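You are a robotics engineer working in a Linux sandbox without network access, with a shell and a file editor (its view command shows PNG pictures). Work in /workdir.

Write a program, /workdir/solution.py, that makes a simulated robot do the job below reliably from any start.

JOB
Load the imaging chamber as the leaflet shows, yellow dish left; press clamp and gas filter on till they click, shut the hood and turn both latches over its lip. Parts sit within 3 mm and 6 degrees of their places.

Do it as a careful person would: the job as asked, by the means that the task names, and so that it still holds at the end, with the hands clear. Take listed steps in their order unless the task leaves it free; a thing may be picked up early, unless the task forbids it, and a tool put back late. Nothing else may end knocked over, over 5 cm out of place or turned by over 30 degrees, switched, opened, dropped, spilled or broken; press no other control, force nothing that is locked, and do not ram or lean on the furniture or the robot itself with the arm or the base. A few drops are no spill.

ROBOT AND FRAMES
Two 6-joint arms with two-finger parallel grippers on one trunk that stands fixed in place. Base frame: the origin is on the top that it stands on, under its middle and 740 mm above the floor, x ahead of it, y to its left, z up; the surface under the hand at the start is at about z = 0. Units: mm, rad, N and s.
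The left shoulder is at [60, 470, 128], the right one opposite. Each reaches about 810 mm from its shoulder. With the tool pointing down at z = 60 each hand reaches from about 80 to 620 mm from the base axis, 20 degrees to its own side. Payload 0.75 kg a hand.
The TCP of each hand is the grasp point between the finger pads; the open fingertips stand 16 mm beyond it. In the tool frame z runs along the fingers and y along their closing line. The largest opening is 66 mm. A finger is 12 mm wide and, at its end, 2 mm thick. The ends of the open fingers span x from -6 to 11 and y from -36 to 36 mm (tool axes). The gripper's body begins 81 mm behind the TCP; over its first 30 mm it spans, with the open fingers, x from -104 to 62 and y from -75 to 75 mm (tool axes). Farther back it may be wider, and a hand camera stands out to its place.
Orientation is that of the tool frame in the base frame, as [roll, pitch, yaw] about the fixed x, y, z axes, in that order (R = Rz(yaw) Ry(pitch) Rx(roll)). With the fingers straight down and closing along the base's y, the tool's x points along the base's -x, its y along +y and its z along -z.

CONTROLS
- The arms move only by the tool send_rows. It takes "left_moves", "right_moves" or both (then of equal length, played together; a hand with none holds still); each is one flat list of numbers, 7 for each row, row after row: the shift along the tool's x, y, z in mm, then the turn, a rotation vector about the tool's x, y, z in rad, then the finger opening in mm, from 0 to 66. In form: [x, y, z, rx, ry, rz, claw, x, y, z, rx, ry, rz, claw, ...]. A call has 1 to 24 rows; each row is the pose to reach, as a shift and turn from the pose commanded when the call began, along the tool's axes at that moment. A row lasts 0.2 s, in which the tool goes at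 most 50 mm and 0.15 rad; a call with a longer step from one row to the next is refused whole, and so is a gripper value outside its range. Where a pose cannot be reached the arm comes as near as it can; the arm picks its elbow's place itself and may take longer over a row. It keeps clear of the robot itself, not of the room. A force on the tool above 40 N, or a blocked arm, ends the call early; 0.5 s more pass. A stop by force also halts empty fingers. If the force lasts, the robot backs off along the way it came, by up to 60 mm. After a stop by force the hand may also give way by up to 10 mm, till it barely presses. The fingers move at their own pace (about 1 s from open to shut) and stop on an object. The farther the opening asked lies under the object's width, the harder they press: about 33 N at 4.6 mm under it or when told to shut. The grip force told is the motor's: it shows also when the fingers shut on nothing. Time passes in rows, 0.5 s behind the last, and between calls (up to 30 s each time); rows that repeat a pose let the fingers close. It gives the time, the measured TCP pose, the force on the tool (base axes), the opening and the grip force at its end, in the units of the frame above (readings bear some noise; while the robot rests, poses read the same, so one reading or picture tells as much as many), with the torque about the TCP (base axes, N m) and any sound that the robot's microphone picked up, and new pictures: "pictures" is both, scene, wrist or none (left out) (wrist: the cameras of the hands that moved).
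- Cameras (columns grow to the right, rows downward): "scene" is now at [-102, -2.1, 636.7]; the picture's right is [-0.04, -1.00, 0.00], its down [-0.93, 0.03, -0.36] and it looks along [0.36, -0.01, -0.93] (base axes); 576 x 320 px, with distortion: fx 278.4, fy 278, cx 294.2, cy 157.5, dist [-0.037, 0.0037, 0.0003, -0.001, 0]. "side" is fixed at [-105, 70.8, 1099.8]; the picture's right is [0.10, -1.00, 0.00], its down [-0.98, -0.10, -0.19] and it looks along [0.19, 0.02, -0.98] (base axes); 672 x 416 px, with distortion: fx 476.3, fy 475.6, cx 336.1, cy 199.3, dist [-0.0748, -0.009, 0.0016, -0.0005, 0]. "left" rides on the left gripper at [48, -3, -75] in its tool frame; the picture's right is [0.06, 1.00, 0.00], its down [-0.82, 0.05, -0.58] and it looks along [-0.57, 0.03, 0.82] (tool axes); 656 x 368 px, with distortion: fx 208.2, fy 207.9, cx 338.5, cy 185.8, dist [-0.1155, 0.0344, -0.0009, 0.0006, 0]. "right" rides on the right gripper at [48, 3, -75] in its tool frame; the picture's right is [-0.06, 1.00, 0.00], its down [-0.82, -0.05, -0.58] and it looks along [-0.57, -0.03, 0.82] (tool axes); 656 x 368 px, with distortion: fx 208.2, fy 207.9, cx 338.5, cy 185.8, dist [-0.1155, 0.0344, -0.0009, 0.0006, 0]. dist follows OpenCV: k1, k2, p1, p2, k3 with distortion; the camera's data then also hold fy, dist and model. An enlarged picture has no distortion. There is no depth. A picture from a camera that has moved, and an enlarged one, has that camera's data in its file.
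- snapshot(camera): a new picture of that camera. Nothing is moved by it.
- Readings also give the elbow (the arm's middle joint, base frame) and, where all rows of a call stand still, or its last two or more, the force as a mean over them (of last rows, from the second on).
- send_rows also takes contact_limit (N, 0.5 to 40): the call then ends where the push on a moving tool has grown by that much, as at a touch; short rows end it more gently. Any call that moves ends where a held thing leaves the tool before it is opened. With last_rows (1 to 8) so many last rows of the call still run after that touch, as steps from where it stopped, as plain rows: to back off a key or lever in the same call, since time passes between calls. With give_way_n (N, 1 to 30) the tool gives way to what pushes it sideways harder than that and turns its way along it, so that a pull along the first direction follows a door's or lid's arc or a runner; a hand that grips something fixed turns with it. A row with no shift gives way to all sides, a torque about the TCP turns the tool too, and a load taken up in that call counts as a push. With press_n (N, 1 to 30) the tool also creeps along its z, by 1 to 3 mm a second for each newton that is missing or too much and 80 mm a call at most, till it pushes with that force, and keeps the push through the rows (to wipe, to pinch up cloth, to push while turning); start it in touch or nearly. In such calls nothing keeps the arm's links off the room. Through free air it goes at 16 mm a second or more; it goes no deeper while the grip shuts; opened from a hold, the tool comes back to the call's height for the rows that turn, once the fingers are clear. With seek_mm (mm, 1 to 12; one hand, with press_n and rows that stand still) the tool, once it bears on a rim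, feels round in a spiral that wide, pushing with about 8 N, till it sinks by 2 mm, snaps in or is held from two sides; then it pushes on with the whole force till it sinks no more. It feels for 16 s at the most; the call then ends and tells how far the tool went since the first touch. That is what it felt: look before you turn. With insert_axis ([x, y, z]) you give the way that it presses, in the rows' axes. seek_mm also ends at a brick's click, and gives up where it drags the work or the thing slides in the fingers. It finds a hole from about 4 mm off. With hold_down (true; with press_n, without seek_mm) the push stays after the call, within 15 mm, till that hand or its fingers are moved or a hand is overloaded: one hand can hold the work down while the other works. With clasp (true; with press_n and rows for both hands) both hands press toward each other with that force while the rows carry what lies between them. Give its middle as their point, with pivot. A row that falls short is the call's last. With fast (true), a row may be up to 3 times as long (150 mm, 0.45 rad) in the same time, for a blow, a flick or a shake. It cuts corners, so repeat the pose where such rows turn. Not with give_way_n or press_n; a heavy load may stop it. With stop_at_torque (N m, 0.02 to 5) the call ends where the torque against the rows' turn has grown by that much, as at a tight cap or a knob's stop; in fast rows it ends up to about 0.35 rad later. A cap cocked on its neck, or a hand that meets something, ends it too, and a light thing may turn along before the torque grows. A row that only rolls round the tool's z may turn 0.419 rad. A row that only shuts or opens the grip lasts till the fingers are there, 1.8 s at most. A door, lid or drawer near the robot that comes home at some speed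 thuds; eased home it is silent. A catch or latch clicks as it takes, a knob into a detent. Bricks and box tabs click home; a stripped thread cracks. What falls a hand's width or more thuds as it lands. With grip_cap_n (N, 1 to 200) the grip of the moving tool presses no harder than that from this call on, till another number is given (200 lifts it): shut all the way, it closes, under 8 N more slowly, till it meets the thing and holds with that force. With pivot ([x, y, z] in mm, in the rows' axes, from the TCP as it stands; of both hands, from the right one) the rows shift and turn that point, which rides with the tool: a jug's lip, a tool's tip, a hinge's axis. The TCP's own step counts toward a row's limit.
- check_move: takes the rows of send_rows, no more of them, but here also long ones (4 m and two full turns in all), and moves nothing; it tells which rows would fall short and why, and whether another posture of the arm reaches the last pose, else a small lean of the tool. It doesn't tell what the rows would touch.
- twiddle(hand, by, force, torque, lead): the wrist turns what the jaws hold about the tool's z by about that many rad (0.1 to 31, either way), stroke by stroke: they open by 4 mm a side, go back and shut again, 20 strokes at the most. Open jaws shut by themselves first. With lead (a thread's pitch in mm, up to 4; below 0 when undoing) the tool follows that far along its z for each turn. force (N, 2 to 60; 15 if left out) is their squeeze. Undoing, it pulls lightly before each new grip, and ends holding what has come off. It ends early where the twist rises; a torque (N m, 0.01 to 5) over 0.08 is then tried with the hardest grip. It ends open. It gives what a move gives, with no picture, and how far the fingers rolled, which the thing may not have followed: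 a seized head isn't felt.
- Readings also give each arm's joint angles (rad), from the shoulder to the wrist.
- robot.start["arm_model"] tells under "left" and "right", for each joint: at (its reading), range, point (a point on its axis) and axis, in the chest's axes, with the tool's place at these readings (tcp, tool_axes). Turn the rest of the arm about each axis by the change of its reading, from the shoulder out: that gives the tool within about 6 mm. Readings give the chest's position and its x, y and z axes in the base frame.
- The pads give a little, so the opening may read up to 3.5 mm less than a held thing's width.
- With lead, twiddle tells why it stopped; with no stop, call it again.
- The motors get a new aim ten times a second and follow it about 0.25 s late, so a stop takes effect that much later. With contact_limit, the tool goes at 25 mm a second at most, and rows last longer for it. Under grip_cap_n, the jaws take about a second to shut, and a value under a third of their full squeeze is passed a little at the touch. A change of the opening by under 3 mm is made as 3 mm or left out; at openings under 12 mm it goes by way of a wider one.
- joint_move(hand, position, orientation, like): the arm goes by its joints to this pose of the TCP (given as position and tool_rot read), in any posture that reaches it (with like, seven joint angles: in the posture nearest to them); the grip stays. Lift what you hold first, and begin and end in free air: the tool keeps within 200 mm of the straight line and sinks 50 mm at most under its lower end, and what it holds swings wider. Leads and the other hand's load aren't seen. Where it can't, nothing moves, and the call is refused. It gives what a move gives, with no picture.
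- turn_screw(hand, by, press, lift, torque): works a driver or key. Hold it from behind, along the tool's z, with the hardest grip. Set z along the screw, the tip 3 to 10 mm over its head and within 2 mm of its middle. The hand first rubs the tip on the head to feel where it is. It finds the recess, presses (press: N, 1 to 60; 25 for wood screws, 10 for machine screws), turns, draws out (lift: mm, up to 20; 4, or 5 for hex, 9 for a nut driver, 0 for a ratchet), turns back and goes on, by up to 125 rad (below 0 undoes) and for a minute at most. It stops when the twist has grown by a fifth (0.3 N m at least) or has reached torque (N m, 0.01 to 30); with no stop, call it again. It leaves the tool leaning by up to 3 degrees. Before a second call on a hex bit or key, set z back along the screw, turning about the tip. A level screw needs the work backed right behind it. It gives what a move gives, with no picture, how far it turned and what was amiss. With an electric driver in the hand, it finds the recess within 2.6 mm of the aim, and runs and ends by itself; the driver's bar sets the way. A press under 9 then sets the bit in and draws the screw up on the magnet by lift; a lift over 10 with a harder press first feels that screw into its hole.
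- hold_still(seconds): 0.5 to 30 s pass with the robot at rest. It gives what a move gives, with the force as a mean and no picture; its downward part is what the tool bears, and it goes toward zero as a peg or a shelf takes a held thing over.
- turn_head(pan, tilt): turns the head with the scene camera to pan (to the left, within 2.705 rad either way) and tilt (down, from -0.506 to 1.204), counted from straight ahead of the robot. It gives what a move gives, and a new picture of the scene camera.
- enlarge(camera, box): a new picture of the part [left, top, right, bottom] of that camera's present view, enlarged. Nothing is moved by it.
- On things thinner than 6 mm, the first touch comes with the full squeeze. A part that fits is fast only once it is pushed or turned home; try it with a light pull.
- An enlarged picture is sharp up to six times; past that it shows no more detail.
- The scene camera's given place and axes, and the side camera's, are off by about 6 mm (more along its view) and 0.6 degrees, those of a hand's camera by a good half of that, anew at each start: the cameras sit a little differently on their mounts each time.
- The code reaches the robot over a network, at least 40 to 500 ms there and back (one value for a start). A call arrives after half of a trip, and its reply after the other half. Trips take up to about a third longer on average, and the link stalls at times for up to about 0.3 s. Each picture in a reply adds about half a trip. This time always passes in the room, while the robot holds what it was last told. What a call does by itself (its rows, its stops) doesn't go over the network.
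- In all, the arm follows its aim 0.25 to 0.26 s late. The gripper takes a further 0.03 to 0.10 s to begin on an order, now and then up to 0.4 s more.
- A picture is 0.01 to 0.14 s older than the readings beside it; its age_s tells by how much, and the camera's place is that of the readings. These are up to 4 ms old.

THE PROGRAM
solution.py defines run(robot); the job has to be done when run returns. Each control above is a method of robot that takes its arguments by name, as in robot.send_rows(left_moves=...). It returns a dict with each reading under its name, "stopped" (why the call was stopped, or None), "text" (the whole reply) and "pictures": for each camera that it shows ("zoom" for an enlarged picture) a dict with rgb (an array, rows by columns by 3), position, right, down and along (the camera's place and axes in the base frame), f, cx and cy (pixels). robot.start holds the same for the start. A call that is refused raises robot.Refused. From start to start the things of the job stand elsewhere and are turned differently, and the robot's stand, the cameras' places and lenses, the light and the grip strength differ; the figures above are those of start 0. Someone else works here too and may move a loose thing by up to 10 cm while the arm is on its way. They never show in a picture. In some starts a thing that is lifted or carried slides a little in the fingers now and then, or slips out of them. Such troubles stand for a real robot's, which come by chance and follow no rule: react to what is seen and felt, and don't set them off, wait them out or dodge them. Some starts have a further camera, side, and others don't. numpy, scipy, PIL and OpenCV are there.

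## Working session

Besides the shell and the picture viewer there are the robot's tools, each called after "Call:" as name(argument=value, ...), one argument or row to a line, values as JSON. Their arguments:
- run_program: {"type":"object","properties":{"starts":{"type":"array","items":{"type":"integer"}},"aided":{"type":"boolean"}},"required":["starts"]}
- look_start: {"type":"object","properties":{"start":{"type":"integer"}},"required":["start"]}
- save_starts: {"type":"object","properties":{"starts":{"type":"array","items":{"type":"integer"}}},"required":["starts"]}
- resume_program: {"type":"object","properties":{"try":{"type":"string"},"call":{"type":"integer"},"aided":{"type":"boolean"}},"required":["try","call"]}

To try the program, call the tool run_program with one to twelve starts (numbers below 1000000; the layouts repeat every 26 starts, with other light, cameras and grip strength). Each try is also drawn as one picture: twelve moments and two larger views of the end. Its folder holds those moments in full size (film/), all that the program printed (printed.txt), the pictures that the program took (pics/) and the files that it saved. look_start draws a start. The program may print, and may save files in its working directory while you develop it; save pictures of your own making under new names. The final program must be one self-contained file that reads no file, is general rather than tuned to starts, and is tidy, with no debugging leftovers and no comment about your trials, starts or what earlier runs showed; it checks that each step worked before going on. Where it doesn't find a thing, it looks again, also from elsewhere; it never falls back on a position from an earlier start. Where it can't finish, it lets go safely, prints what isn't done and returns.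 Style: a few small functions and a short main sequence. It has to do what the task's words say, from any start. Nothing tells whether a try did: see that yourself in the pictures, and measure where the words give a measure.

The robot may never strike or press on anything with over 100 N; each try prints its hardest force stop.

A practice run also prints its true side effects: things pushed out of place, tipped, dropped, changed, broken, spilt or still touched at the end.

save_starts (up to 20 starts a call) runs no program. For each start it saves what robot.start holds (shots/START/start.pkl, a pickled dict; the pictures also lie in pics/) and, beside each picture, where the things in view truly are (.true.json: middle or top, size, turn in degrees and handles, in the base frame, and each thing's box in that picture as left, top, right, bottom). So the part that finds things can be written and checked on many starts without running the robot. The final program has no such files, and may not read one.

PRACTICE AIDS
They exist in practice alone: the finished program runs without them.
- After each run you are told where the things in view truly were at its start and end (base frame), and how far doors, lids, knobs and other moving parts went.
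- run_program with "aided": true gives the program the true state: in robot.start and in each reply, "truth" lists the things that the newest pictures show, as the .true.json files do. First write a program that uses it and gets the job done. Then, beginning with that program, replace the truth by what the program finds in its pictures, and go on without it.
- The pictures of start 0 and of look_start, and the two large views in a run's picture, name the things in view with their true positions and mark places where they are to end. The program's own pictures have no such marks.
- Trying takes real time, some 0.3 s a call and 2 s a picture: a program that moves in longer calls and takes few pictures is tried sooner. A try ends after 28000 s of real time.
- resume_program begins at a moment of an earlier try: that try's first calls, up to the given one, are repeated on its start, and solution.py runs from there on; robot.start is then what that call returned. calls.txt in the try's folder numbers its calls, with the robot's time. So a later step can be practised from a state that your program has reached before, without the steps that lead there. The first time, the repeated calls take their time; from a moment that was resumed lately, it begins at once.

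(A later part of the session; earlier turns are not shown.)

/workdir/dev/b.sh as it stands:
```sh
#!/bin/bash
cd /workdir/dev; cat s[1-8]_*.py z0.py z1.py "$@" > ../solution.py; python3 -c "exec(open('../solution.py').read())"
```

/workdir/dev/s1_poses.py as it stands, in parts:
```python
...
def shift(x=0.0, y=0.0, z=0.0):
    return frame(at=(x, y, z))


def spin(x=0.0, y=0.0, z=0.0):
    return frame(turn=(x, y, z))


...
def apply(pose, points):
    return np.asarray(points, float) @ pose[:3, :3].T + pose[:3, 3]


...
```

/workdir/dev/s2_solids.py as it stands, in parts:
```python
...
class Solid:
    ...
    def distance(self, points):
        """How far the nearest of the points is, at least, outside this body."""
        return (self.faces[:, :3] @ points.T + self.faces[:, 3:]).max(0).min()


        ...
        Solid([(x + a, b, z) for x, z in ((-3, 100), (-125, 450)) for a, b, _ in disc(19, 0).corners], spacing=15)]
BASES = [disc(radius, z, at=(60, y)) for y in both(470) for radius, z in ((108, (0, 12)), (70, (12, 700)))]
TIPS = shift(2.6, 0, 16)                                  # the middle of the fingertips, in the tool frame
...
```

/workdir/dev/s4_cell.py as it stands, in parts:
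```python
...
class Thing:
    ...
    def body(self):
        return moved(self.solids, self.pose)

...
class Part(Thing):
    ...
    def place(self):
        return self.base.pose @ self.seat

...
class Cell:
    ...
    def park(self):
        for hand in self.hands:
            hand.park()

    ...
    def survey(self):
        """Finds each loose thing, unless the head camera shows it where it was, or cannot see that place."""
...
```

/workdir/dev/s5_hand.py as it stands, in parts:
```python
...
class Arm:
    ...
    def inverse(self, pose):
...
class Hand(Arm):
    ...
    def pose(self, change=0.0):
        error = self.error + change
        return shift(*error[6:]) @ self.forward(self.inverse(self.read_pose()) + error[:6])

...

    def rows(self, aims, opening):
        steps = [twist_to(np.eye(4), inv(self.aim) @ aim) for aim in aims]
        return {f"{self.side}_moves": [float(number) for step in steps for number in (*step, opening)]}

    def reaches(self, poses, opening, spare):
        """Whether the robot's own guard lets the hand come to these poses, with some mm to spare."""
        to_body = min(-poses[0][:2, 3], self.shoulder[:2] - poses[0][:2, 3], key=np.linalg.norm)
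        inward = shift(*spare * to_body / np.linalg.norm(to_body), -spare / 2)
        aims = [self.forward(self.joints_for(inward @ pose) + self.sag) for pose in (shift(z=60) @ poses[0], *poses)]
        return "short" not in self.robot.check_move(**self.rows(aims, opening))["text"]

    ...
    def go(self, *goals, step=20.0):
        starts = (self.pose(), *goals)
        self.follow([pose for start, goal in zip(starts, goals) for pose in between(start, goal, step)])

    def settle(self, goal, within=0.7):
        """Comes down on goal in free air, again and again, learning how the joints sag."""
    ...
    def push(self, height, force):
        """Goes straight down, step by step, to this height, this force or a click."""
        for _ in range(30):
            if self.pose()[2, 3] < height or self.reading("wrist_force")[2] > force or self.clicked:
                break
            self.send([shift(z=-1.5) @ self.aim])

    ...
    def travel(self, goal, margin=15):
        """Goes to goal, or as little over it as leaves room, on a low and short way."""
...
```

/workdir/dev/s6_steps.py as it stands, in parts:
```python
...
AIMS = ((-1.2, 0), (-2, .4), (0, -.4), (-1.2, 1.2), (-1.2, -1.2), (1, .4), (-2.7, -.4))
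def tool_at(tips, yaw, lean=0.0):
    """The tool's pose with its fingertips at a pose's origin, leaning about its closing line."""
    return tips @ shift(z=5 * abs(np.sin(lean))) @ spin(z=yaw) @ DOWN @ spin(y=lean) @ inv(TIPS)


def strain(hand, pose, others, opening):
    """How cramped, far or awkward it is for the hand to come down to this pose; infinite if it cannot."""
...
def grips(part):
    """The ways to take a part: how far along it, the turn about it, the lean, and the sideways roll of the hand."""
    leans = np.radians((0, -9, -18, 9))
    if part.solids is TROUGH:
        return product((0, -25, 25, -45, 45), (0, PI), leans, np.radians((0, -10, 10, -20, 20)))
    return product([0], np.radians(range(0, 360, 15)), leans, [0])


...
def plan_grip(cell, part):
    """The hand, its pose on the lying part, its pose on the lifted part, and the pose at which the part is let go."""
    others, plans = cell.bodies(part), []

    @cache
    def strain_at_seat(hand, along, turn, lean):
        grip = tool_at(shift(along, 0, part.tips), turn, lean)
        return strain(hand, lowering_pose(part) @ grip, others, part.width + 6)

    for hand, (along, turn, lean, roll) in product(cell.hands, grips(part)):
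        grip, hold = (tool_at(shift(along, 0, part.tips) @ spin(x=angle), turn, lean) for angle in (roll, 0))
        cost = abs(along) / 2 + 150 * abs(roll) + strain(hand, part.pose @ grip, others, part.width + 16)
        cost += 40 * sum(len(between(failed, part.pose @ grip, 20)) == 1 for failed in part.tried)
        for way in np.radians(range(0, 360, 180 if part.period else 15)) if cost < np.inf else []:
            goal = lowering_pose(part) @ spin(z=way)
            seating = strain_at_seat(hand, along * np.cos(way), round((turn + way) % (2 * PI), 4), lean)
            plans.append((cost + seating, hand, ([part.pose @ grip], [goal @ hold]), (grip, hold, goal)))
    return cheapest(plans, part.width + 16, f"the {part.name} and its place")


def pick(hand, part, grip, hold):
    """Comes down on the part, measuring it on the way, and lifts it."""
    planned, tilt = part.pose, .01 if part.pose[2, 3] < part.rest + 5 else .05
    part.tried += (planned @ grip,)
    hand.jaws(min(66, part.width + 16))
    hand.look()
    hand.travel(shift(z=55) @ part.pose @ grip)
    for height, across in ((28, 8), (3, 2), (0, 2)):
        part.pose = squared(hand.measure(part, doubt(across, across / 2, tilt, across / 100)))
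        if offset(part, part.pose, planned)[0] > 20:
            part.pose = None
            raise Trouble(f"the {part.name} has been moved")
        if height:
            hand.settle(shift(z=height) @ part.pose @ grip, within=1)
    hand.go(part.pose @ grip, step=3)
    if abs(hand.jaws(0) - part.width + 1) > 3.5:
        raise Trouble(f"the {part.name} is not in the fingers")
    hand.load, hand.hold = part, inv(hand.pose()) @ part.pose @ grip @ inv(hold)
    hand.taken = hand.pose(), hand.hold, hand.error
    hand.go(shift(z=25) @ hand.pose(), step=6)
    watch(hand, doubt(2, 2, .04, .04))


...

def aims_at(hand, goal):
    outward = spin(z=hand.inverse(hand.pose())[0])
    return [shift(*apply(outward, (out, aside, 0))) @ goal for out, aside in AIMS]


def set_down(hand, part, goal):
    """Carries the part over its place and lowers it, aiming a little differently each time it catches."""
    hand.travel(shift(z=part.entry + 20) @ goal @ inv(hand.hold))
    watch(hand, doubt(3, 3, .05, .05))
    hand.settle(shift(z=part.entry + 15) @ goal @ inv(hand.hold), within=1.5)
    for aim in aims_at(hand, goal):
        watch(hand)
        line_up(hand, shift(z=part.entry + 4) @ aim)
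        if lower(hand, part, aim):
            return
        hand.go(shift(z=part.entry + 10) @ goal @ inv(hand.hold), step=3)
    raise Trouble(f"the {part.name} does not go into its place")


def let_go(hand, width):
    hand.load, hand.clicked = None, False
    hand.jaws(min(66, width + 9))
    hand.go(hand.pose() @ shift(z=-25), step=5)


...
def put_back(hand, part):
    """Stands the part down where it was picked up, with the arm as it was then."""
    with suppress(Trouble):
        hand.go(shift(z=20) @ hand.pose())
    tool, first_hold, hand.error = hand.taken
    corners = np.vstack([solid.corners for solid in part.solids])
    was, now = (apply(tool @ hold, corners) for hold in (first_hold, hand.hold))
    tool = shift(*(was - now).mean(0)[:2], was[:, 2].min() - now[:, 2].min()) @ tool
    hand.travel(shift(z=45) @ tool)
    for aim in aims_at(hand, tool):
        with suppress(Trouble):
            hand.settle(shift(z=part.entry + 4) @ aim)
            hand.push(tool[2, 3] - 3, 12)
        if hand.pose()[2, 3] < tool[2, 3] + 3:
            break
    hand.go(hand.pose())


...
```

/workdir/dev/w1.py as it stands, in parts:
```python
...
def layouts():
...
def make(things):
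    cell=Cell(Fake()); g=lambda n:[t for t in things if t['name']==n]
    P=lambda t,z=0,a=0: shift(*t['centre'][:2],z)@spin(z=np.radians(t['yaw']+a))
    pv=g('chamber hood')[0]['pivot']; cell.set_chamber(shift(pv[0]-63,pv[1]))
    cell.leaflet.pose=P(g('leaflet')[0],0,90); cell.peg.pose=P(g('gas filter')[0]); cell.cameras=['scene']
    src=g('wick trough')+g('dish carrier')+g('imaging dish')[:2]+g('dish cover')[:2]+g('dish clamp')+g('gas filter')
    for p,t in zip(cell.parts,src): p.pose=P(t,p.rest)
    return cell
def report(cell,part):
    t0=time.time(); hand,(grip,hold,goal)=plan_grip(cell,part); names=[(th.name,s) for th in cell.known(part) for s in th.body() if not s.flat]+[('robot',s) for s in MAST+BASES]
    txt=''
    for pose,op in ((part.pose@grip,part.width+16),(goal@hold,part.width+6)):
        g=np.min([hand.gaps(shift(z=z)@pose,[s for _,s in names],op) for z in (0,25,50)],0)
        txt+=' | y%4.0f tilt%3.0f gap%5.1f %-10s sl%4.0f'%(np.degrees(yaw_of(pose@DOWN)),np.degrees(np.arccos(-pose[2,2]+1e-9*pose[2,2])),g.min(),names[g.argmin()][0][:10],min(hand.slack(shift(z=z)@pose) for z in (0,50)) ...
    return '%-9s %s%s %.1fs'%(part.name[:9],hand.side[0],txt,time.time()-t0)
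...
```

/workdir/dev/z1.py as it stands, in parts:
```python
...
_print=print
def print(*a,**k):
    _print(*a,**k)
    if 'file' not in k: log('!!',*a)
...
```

```bash
cd /workdir/dev; python3 - <<'E'
def sub(f,a,b):
    s=open(f).read(); assert s.count(a)==1,(f,a); open(f,'w').write(s.replace(a,b))
sub('s2_solids.py',"((108, (0, 12)), (70, (12, 700)))]","((108, (-50, 85)), (70, (85, 700)))]")
sub('s5_hand.py','''    def rows(self, aims, opening):''','''    def outward(self, out, aside=0.0):
        """A shift away from the shoulder and sideways."""
        return shift(*apply(spin(z=self.inverse(self.pose())[0]), (out, aside, 0)))

    def rows(self, aims, opening):''')
sub('s6_steps.py','''def aims_at(hand, goal):
    outward = spin(z=hand.inverse(hand.pose())[0])
    return [shift(*apply(outward, (out, aside, 0))) @ goal for out, aside in AIMS]


''','')
sub('s6_steps.py','for aim in aims_at(hand, goal):','for aim in [hand.outward(*aside) @ goal for aside in AIMS]:')
sub('s6_steps.py','for aim in aims_at(hand, tool):','for aim in [hand.outward(*aside) @ tool for aside in AIMS]:')
sub('s6_steps.py','''    hand.taken = hand.pose(), hand.hold, hand.error
    hand.go(shift(z=25) @ hand.pose(), step=6)
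''','''    room = min(base.distance(part.body()[0].points) for base in BASES)
    clear = hand.outward(max(0, 20 - room)) @ hand.pose()           # out from under the arm's base
    hand.taken = clear, hand.hold, hand.error
    hand.go(shift(z=25) @ hand.pose(), shift(z=25) @ clear, step=6)
''')
sub('s6_steps.py','leans = np.radians((0, -9, -18, 9))','leans = np.radians((0, -9, -18, 9, 18))')
sub('s6_steps.py','''        cost = abs(along) / 2 + 150 * abs(roll) + strain(hand, part.pose @ grip, others, part.width + 16)
''','''        cost = abs(along) / 2 + 150 * abs(roll) + 60 * (lean > 0.2)
        cost += strain(hand, part.pose @ grip, others, part.width + 16)
''')
E
cat > w7.py <<'E'
from w1 import *
L=layouts()
for n in sorted(L):
    if n>25: continue
    cell=make(L[n]); print('--',n)
    for part in cell.parts:
        try: print(report(cell,part),'room %.0f'%min(base.distance(part.body()[0].points) for base in BASES))
        except Trouble as e: print('XX',e)
        part.pose,part.fixed=part.place(),True
E
time python3 w7.py > /tmp/w7.txt; grep -c . /tmp/w7.txt; grep XX /tmp/w7.txt; awk '/^--/{n=$2} /room/{if ($NF<30) print n,$0}' /tmp/w7.txt; grep -c "tilt 18" /tmp/w7.txt
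```

```text
117
0 carrier   l | y-112 tilt  0 gap 23.0 robot      sl  42 | y-105 tilt  0 gap  3.1 chamber    sl  65 0.8s room 5
4 carrier   l | y -96 tilt  0 gap 11.6 robot      sl  42 | y-105 tilt  0 gap  3.1 chamber    sl  65 0.7s room 0
4 clamp     l | y -94 tilt  0 gap 11.2 robot      sl  39 | y -90 tilt  0 gap  6.1 carrier    sl  69 0.8s room 22
6 carrier   l | y -82 tilt  0 gap 31.6 robot      sl  41 | y -90 tilt  0 gap  3.1 chamber    sl  65 0.9s room 28
6 clamp     l | y -59 tilt  9 gap 16.0 robot      sl  50 | y -90 tilt  9 gap  6.1 carrier    sl  66 0.7s room 25
9 carrier   l | y -97 tilt  0 gap 14.0 robot      sl  42 | y -90 tilt  0 gap  3.1 chamber    sl  65 0.7s room 8
3
real	1m30.152s
user	1m28.021s
sys	0m0.132s
```

```bash
cd /workdir; cat > dev/zb.py <<'E'

_moved=[]
def load(cell,part,_l=load):
    if part.name=='yellow dish' and not _moved:
        _moved.append(1); cell.survey()
        part_=part
        hand=min(cell.hands,key=lambda h:np.linalg.norm(h.shoulder[:2]-part.pose[:2,3]))
        d=part.pose[:2,3]-hand.shoulder[:2]; ang=np.arctan2(d[1],d[0])
        part.pose=shift(*part.pose[:3,3])
        grip=tool_at(shift(0,0,part.tips),ang,np.radians(18))
        pick(hand,part,grip,grip)
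        stand=np.mean([h.error[6:] for h in cell.hands],axis=0)
        for r in range(124,150,3):
            to=shift(*(hand.shoulder+stand)[:2])@spin(z=ang+0.25*hand.sign)@shift(r)@spin(z=-ang)
            if hand.reaches([to@grip],45,0): break
        _print('dish to r',r,to[:3,3])
        hand.travel(shift(z=40)@to@grip); hand.settle(shift(z=6)@to@grip); hand.push((to@grip)[2,3]-2,10); hand.go(hand.pose())
        let_go(hand,35); hand.park(); part.pose=None; part.tried=()
    _l(cell,part)
E
dev/b.sh zb.py
```

```text
(no output)
```

Call:
run_program(
  starts=[75,91,65,4],
  aided=true,
)

```text
start 75: the program ran to its end; ended at 814 s after 499 calls; force stops 0; side effects: none; picture: runs/053_start75/film.png
truly, at the start (base frame, mm): wick trough middle [291.0, 270.0, 10.0], turned -91.0 degrees; dish carrier middle [199.0, 252.0, 17.0], turned -74.0 degrees; imaging dish middle [53.0, -293.0, 7.0], turned -78.0 degrees; dish cover middle [251.0, -197.0, 5.0], turned -88.0 degrees; imaging dish middle [69.0, -208.0, 7.0], turned -129.0 degrees; dish cover middle [188.0, -269.0, 5.0], turned -84.0 degrees; dish clamp middle [41.0, 198.0, 8.0], turned -92.0 degrees; gas filter middle [370.0, -231.0, 24.0], turned -107.0 degrees; chamber hood middle [316.0, 20.0, 85.0], turned to 105.0 degrees (shut 0.0, open 105.0); filter peg middle [370.0, -231.0, 7.0], turned -107.0 degrees; leaflet middle [455.0, 325.0, 133.0], turned -98.0 degrees; left hood latch middle [137.0, 76.0, 38.0], turned to 0.0 degrees (shut 90.0, open 0.0); right hood latch middle [137.0, -36.0, 38.0], turned to 0.0 degrees (shut 90.0, open 0.0)
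truly, at the end (base frame, mm): wick trough middle [247.0, 19.0, 26.0], turned -90.0 degrees; dish carrier middle [196.0, 19.0, 33.0], turned -90.0 degrees; imaging dish middle [196.0, 53.0, 26.0], turned -17.0 degrees; dish cover middle [196.0, -15.0, 31.0], turned -89.0 degrees; imaging dish middle [196.0, -15.0, 26.0], turned -131.0 degrees; dish cover middle [196.0, 53.0, 31.0], turned -84.0 degrees; dish clamp middle [196.0, 19.0, 45.0], turned -90.0 degrees; gas filter middle [215.0, -90.0, 42.0], turned -108.0 degrees; leaflet middle [455.0, 325.0, 133.0], turned -98.0 degrees; filter peg middle [369.0, -232.0, 7.0], turned -107.0 degrees
truly, parts that move: chamber hood turns from 0 (shut) to 105 (open) degrees: 105 at the start, 0 to 105 on the way, -0 at the end; left hood latch turns from 90 (shut) to 0 (open) degrees: 0 at the start, 0 to 90 on the way, 90 at the end; right hood latch turns from 90 (shut) to 0 (open) degrees: 0 at the start, 0 to 90 on the way, 90 at the end
dish to r 124 [  90.9 -350.2    0. ]
The chamber is loaded, shut and latched.

start 91: the program ran to its end; ended at 889 s after 515 calls; force stops 0; side effects: none; picture: runs/053_start91/film.png
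truly, at the start (base frame, mm): wick trough middle [284.0, 242.0, 10.0], turned -89.0 degrees; dish carrier middle [154.0, 323.0, 17.0], turned -86.0 degrees; imaging dish middle [81.0, -207.0, 7.0], turned -61.0 degrees; dish cover middle [195.0, -159.0, 5.0], turned -91.0 degrees; imaging dish middle [18.0, -85.0, 7.0], turned -122.0 degrees; dish cover middle [221.0, -250.0, 5.0], turned -102.0 degrees; dish clamp middle [33.0, 290.0, 8.0], turned -67.0 degrees; gas filter middle [263.0, -112.0, 24.0], turned -101.0 degrees; chamber hood middle [266.0, 70.0, 85.0], turned to 105.0 degrees (shut 0.0, open 105.0); filter peg middle [263.0, -112.0, 7.0], turned -101.0 degrees; leaflet middle [420.0, 308.0, 133.0], turned -93.0 degrees; right hood latch middle [87.0, 14.0, 38.0], turned to 0.0 degrees (shut 90.0, open 0.0); left hood latch middle [87.0, 126.0, 38.0], turned to 0.0 degrees (shut 90.0, open 0.0)
truly, at the end (base frame, mm): wick trough middle [198.0, 70.0, 26.0], turned -90.0 degrees; dish carrier middle [146.0, 70.0, 33.0], turned -90.0 degrees; imaging dish middle [146.0, 105.0, 26.0], turned 89.0 degrees; dish cover middle [146.0, 105.0, 31.0], turned -105.0 degrees; imaging dish middle [146.0, 36.0, 26.0], turned -121.0 degrees; dish cover middle [146.0, 35.0, 31.0], turned -102.0 degrees; dish clamp middle [146.0, 70.0, 45.0], turned -90.0 degrees; gas filter middle [165.0, -40.0, 42.0], turned -131.0 degrees; leaflet middle [420.0, 308.0, 133.0], turned -93.0 degrees; filter peg middle [263.0, -113.0, 7.0], turned -101.0 degrees; left hood latch middle [88.0, 125.0, 38.0], turned to 90.0 degrees (shut 90.0, open 0.0)
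truly, parts that move: chamber hood turns from 0 (shut) to 105 (open) degrees: 105 at the start, -0 to 105 on the way, -0 at the end; right hood latch turns from 90 (shut) to 0 (open) degrees: 0 at the start, 0 to 90 on the way, 90 at the end; left hood latch turns from 90 (shut) to 0 (open) degrees: 0 at the start, 0 to 90 on the way, 90 at the end
dish to r 124 [  83.1 -352.4    0. ]
The chamber is loaded, shut and latched.

start 65: the program ran to its end; ended at 824 s after 505 calls; force stops 0; side effects: none; picture: runs/053_start65/film.png
truly, at the start (base frame, mm): wick trough middle [284.0, 242.0, 10.0], turned -89.0 degrees; dish carrier middle [154.0, 323.0, 17.0], turned -86.0 degrees; imaging dish middle [81.0, -207.0, 7.0], turned -61.0 degrees; dish cover middle [195.0, -159.0, 5.0], turned -91.0 degrees; imaging dish middle [18.0, -85.0, 7.0], turned -122.0 degrees; dish cover middle [221.0, -249.0, 5.0], turned -101.0 degrees; dish clamp middle [33.0, 290.0, 8.0], turned -67.0 degrees; gas filter middle [263.0, -112.0, 24.0], turned -101.0 degrees; leaflet middle [420.0, 308.0, 133.0], turned -93.0 degrees; chamber hood middle [266.0, 70.0, 85.0], turned to 105.0 degrees (shut 0.0, open 105.0); left hood latch middle [87.0, 126.0, 38.0], turned to 0.0 degrees (shut 90.0, open 0.0); filter peg middle [263.0, -112.0, 7.0], turned -101.0 degrees
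truly, at the end (base frame, mm): wick trough middle [198.0, 70.0, 26.0], turned -90.0 degrees; dish carrier middle [145.0, 70.0, 33.0], turned -90.0 degrees; imaging dish middle [145.0, 104.0, 26.0], turned 88.0 degrees; dish cover middle [145.0, 105.0, 31.0], turned -107.0 degrees; imaging dish middle [146.0, 36.0, 26.0], turned -123.0 degrees; dish cover middle [146.0, 35.0, 31.0], turned -102.0 degrees; dish clamp middle [145.0, 70.0, 45.0], turned -90.0 degrees; gas filter middle [165.0, -40.0, 42.0], turned -133.0 degrees; leaflet middle [420.0, 308.0, 133.0], turned -93.0 degrees; filter peg middle [262.0, -113.0, 7.0], turned -101.0 degrees; left hood latch middle [88.0, 125.0, 38.0], turned to 90.0 degrees (shut 90.0, open 0.0)
truly, parts that move: chamber hood turns from 0 (shut) to 105 (open) degrees: 105 at the start, -0 to 105 on the way, -0 at the end; left hood latch turns from 90 (shut) to 0 (open) degrees: 0 at the start, 0 to 90 on the way, 90 at the end; right hood latch turns from 90 (shut) to 0 (open) degrees: 0 at the start, 0 to 90 on the way, 90 at the end
dish to r 124 [  98.1 -347.5    0. ]
The chamber is loaded, shut and latched.

start 4: the program ran to its end; ended at 869 s after 493 calls; force stops 0; side effects: none; picture: runs/053_start4/film.png
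truly, at the start (base frame, mm): wick trough middle [240.0, 294.0, 10.0], turned -81.0 degrees; dish carrier middle [141.0, 305.0, 17.0], turned -81.0 degrees; imaging dish middle [36.0, -251.0, 7.0], turned -88.0 degrees; dish cover middle [136.0, -123.0, 5.0], turned -83.0 degrees; imaging dish middle [53.0, -165.0, 7.0], turned -64.0 degrees; dish cover middle [232.0, -248.0, 5.0], turned -62.0 degrees; dish clamp middle [16.0, 290.0, 8.0], turned -94.0 degrees; gas filter middle [297.0, -145.0, 24.0], turned -105.0 degrees; chamber hood middle [266.0, 70.0, 85.0], turned to 105.0 degrees (shut 0.0, open 105.0); leaflet middle [394.0, 403.0, 133.0], turned -91.0 degrees; filter peg middle [297.0, -145.0, 7.0], turned -105.0 degrees; right hood latch middle [87.0, 14.0, 38.0], turned to 0.0 degrees (shut 90.0, open 0.0); left hood latch middle [87.0, 126.0, 38.0], turned to 0.0 degrees (shut 90.0, open 0.0)
truly, at the end (base frame, mm): wick trough middle [197.0, 70.0, 26.0], turned -90.0 degrees; dish carrier middle [146.0, 70.0, 33.0], turned -90.0 degrees; imaging dish middle [147.0, 103.0, 26.0], turned -92.0 degrees; dish cover middle [147.0, 104.0, 31.0], turned -54.0 degrees; imaging dish middle [146.0, 35.0, 26.0], turned -93.0 degrees; dish cover middle [146.0, 34.0, 31.0], turned -92.0 degrees; dish clamp middle [146.0, 70.0, 45.0], turned -90.0 degrees; gas filter middle [165.0, -40.0, 42.0], turned -104.0 degrees; leaflet middle [394.0, 403.0, 133.0], turned -91.0 degrees; filter peg middle [297.0, -146.0, 7.0], turned -105.0 degrees; left hood latch middle [88.0, 125.0, 38.0], turned to 90.0 degrees (shut 90.0, open 0.0)
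truly, parts that move: chamber hood turns from 0 (shut) to 105 (open) degrees: 105 at the start, -0 to 105 on the way, -0 at the end; right hood latch turns from 90 (shut) to 0 (open) degrees: 0 at the start, 0 to 90 on the way, 90 at the end; left hood latch turns from 90 (shut) to 0 (open) degrees: 0 at the start, 0 to 90 on the way, 90 at the end
dish to r 124 [  70.5 -345.6    0. ]
the right hand was stopped: out of reach
The chamber is loaded, shut and latched.
```

```bash
cd /workdir; python3 dev/stats.py runs/053_*; grep -n -B28 -A22 "^!! the right" runs/053_start4/log.txt | grep -v "look err\|marks" | cut -c1-220
```

```text
053_start4 Fmax 25@yellow dish mark 0.00#176 othe 0.63#2 LEAF 0.98#6 TROU 0.63#29 CARR 0.61#57 DISH 0.38#60 CLAM 0.71#181 FILT 0.63#197 COVE 0.62#136 HOOD 0.19#212 LATC 0.48#223
    seated 1.0/0.4 0.3/0.4 0.8/0.2 1.0/0.1 0.6/-0.1 1.6/-0.3 | relower {} | ['!! the right hand was stopped: out of reach@carrier', '!! The chamber is loaded, shut and latched.@turn_latch right latch']
053_start65 Fmax 27@clamp mark 0.47#46 othe 0.63#4 LEAF 0.98#6 TROU 0.66#23 CARR 0.74#57 DISH 0.56#35 CLAM 0.75#184 FILT 0.63#204 COVE 0.53#138 HOOD 0.04#209 LATC 0.48#224
    seated 0.7/0.6 0.7/0.3 0.4/0.3 0.4/-0.0 0.7/-0.2 0.6/-0.8 | relower {} | ['!! The chamber is loaded, shut and latched.@turn_latch right latch']
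053_start75 Fmax 27@yellow dish mark 0.24#203 othe 0.66#2 LEAF 0.70#6 TROU 0.58#29 CARR 0.70#59 DISH 0.42#63 CLAM 0.70#191 FILT 0.60#204 COVE 0.61#142 HOOD 0.00#215 LATC 0.46#230
    seated 1.2/1.4 0.5/0.1 0.2/0.5 0.1/-0.2 0.7/-0.8 0.3/-1.0 | relower {} | ['!! The chamber is loaded, shut and latched.@turn_latch right latch']
053_start91 Fmax 24@c.yellow dish mark 0.00#22 othe 0.62#2 LEAF 0.98#6 TROU 0.63#23 CARR 0.71#57 DISH 0.49#60 CLAM 0.77#186 FILT 0.58#211 COVE 0.49#140 HOOD 0.19#219 LATC 0.72#234
    seated 0.4/0.3 0.1/0.6 1.1/0.5 0.7/-0.1 0.9/-0.1 0.3/-0.3 | relower {'gas filter': 2} | ['!! The chamber is loaded, shut and latched.@turn_latch right latch']
234-right t=217 rows 7 at [  36.  -239.4   45.9] F [-0.2  2.4  5.6] open 51.1 
235-right t=219 rows 7 at [  35.9 -238.5   47. ] F [-0.2  2.3  5.8] open 51.1 
236-  settled miss [-0.2  0.9  1.1] [ 0.3 -0.   0.1] sag [  0.6 -10.7  -4.9   0.4   0.6   0.4]
237-right t=220 rows 1 at [  35.9 -238.7   46.8] F [-0.3  1.3  5.4] open 51.1 
240-    fit 70 DISH q=0.82 n=96 d=[ 0.5  0.  -0.3] [ 0.1 -0.  -0. ]
241->> offset yellow dish
242-   offset 5.66 -2.62 [ 2.6  5.  -2.6] [0.  0.  0.6]
243-right t=223 rows 9 at [  36.3 -237.5   22. ] F [-0.4  1.6  5. ] open 51.1 
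244-  settled miss [-0.1 -0.1  0.8] [0.3 0.1 0.2] sag [  0.8 -13.7  -3.5   0.5  -0.4  -1.3]
245-right t=224 rows 1 at [  36.4 -237.7   21.9] F [0.8 2.3 4.8] open 51.1 
248-    fit 72 DISH q=0.75 n=96 d=[ 0.3  0.2 -0.1] [ 0.  0. -0.]
249->> offset yellow dish
250-   offset 5.96 -2.76 [ 2.8  5.3 -2.8] [0.  0.  0.6]
251-right t=225 rows 2 at [  36.6 -237.4   19.5] F [0.9 2.5 5.6] open 51.1 
252-right t=227 rows 1 at [  36.6 -237.8   19. ] F [-0.1 -0.8  6.7] open 33.8 
253-right t=229 rows 7 at [  36.2 -238.    44.7] F [ 0.8  0.6 -8.1] open 33.8 
254-right t=230 rows 1 at [  36.2 -237.8   45. ] F [ 0.   2.2 -8.3] open 33.8 
257-    fit 74 DISH q=0.82 n=80 d=[ 0.3  0.2 -0. ] [ 0.7 -0.3 -0. ]
258-   reaches right [  71.5 -338.3   22.5] 0 True
259-right t=233 rows 9 at [  70.4 -338.8  123.8] F [0.1 8.1 1. ] open 33.8 
260-right t=235 rows 21 at [  71.5 -338.   101.8] F [ 2.1  2.6 10.4] open 33.5  right hand out of reach, approached as far as the arm can: row 5 (row 5: the arm would meet the robot's body; short by 4.0 mm and 0.0 rad)
261-  settled miss [ -0.   -0.2 -73.3] [-1.3  0.1 -0.4] sag [0. 0. 0. 0. 0. 0.]
262:!! the right hand was stopped: out of reach
263-right t=236 rows 1 at [  71.5 -338.   101.6] F [1.5 2.9 8.8] open 33.5 
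264->> put_back yellow dish
265-right t=237 rows 3 at [  70.2 -341.7  117.8] F [ 1.1  1.4 -7.4] open 33.5 
266-right t=240 rows 10 at [  36.6 -242.2   56.3] F [ 0.9 -9.5  0.5] open 33.5 
267-right t=243 rows 10 at [  36.5 -243.9   21.4] F [ 0.5  2.3 11.2] open 33.5 
268-right t=245 rows 7 at [  36.4 -240.9   22.9] F [0.2 0.8 4.7] open 33.5 
269-right t=247 rows 7 at [  37.1 -240.4   25.7] F [-1.2  1.5  5.4] open 33.5 
270-right t=250 rows 7 at [  36.4 -239.2   26.2] F [-0.5  1.5  5. ] open 33.5 
271-  settled miss [0.1 0.2 1.1] [-0.1 -0.1  0. ] sag [  1.5 -18.6 -10.2  -2.5   9.1   2.2]
272-right t=250 rows 1 at [  36.4 -239.    25.3] F [0.1 2.3 4.4] open 33.5 
273-right t=251 rows 1 at [  36.2 -239.7   23.2] F [-0.7  1.3  5.5] open 33.5 
274-right t=252 rows 1 at [  35.9 -239.7   22.2] F [-0.2  3.1  5.2] open 33.5 
275-right t=253 rows 1 at [  36.2 -239.7   21.1] F [ 0.1  0.6 11.3] open 33.5 
276-right t=254 rows 1 at [  36.2 -239.6   20.4] F [-0.4  1.1 12.4] open 33.5 
277-right t=256 rows 2 at [  36.  -240.1   19.6] F [-0.6  5.8  6.5] open 33.5 
278->> let_go
279-right t=257 rows 1 at [  36.  -241.1   19.2] F [-0.7  1.5  3.9] open 42.5 
280-right t=259 rows 6 at [  35.1 -234.5   43.2] F [ 0.4 -0.5 -8.1] open 42.5 
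281-right t=265 rows 23 at [ 246.2 -470.   259.1] F [-5.9  0.2 -8.8] open 42.5 
282->> load yellow dish
283-    fit 75 DISH q=0.81 n=100 d=[-0.7  1.2 -1.2] [0. 0. 0.]
284-    fit 76 DISH q=0.53 n=100 d=[ 0.2 -0.6  0. ] [-0. -0. -0.]
```

```bash
cd /workdir/dev; mkdir -p old/v41; cp s[1-8]_*.py old/v41/; awk 'length>120{print FILENAME": "FNR}' s[1-8]_*.py; ./b.sh
```

```text
(no output)
```

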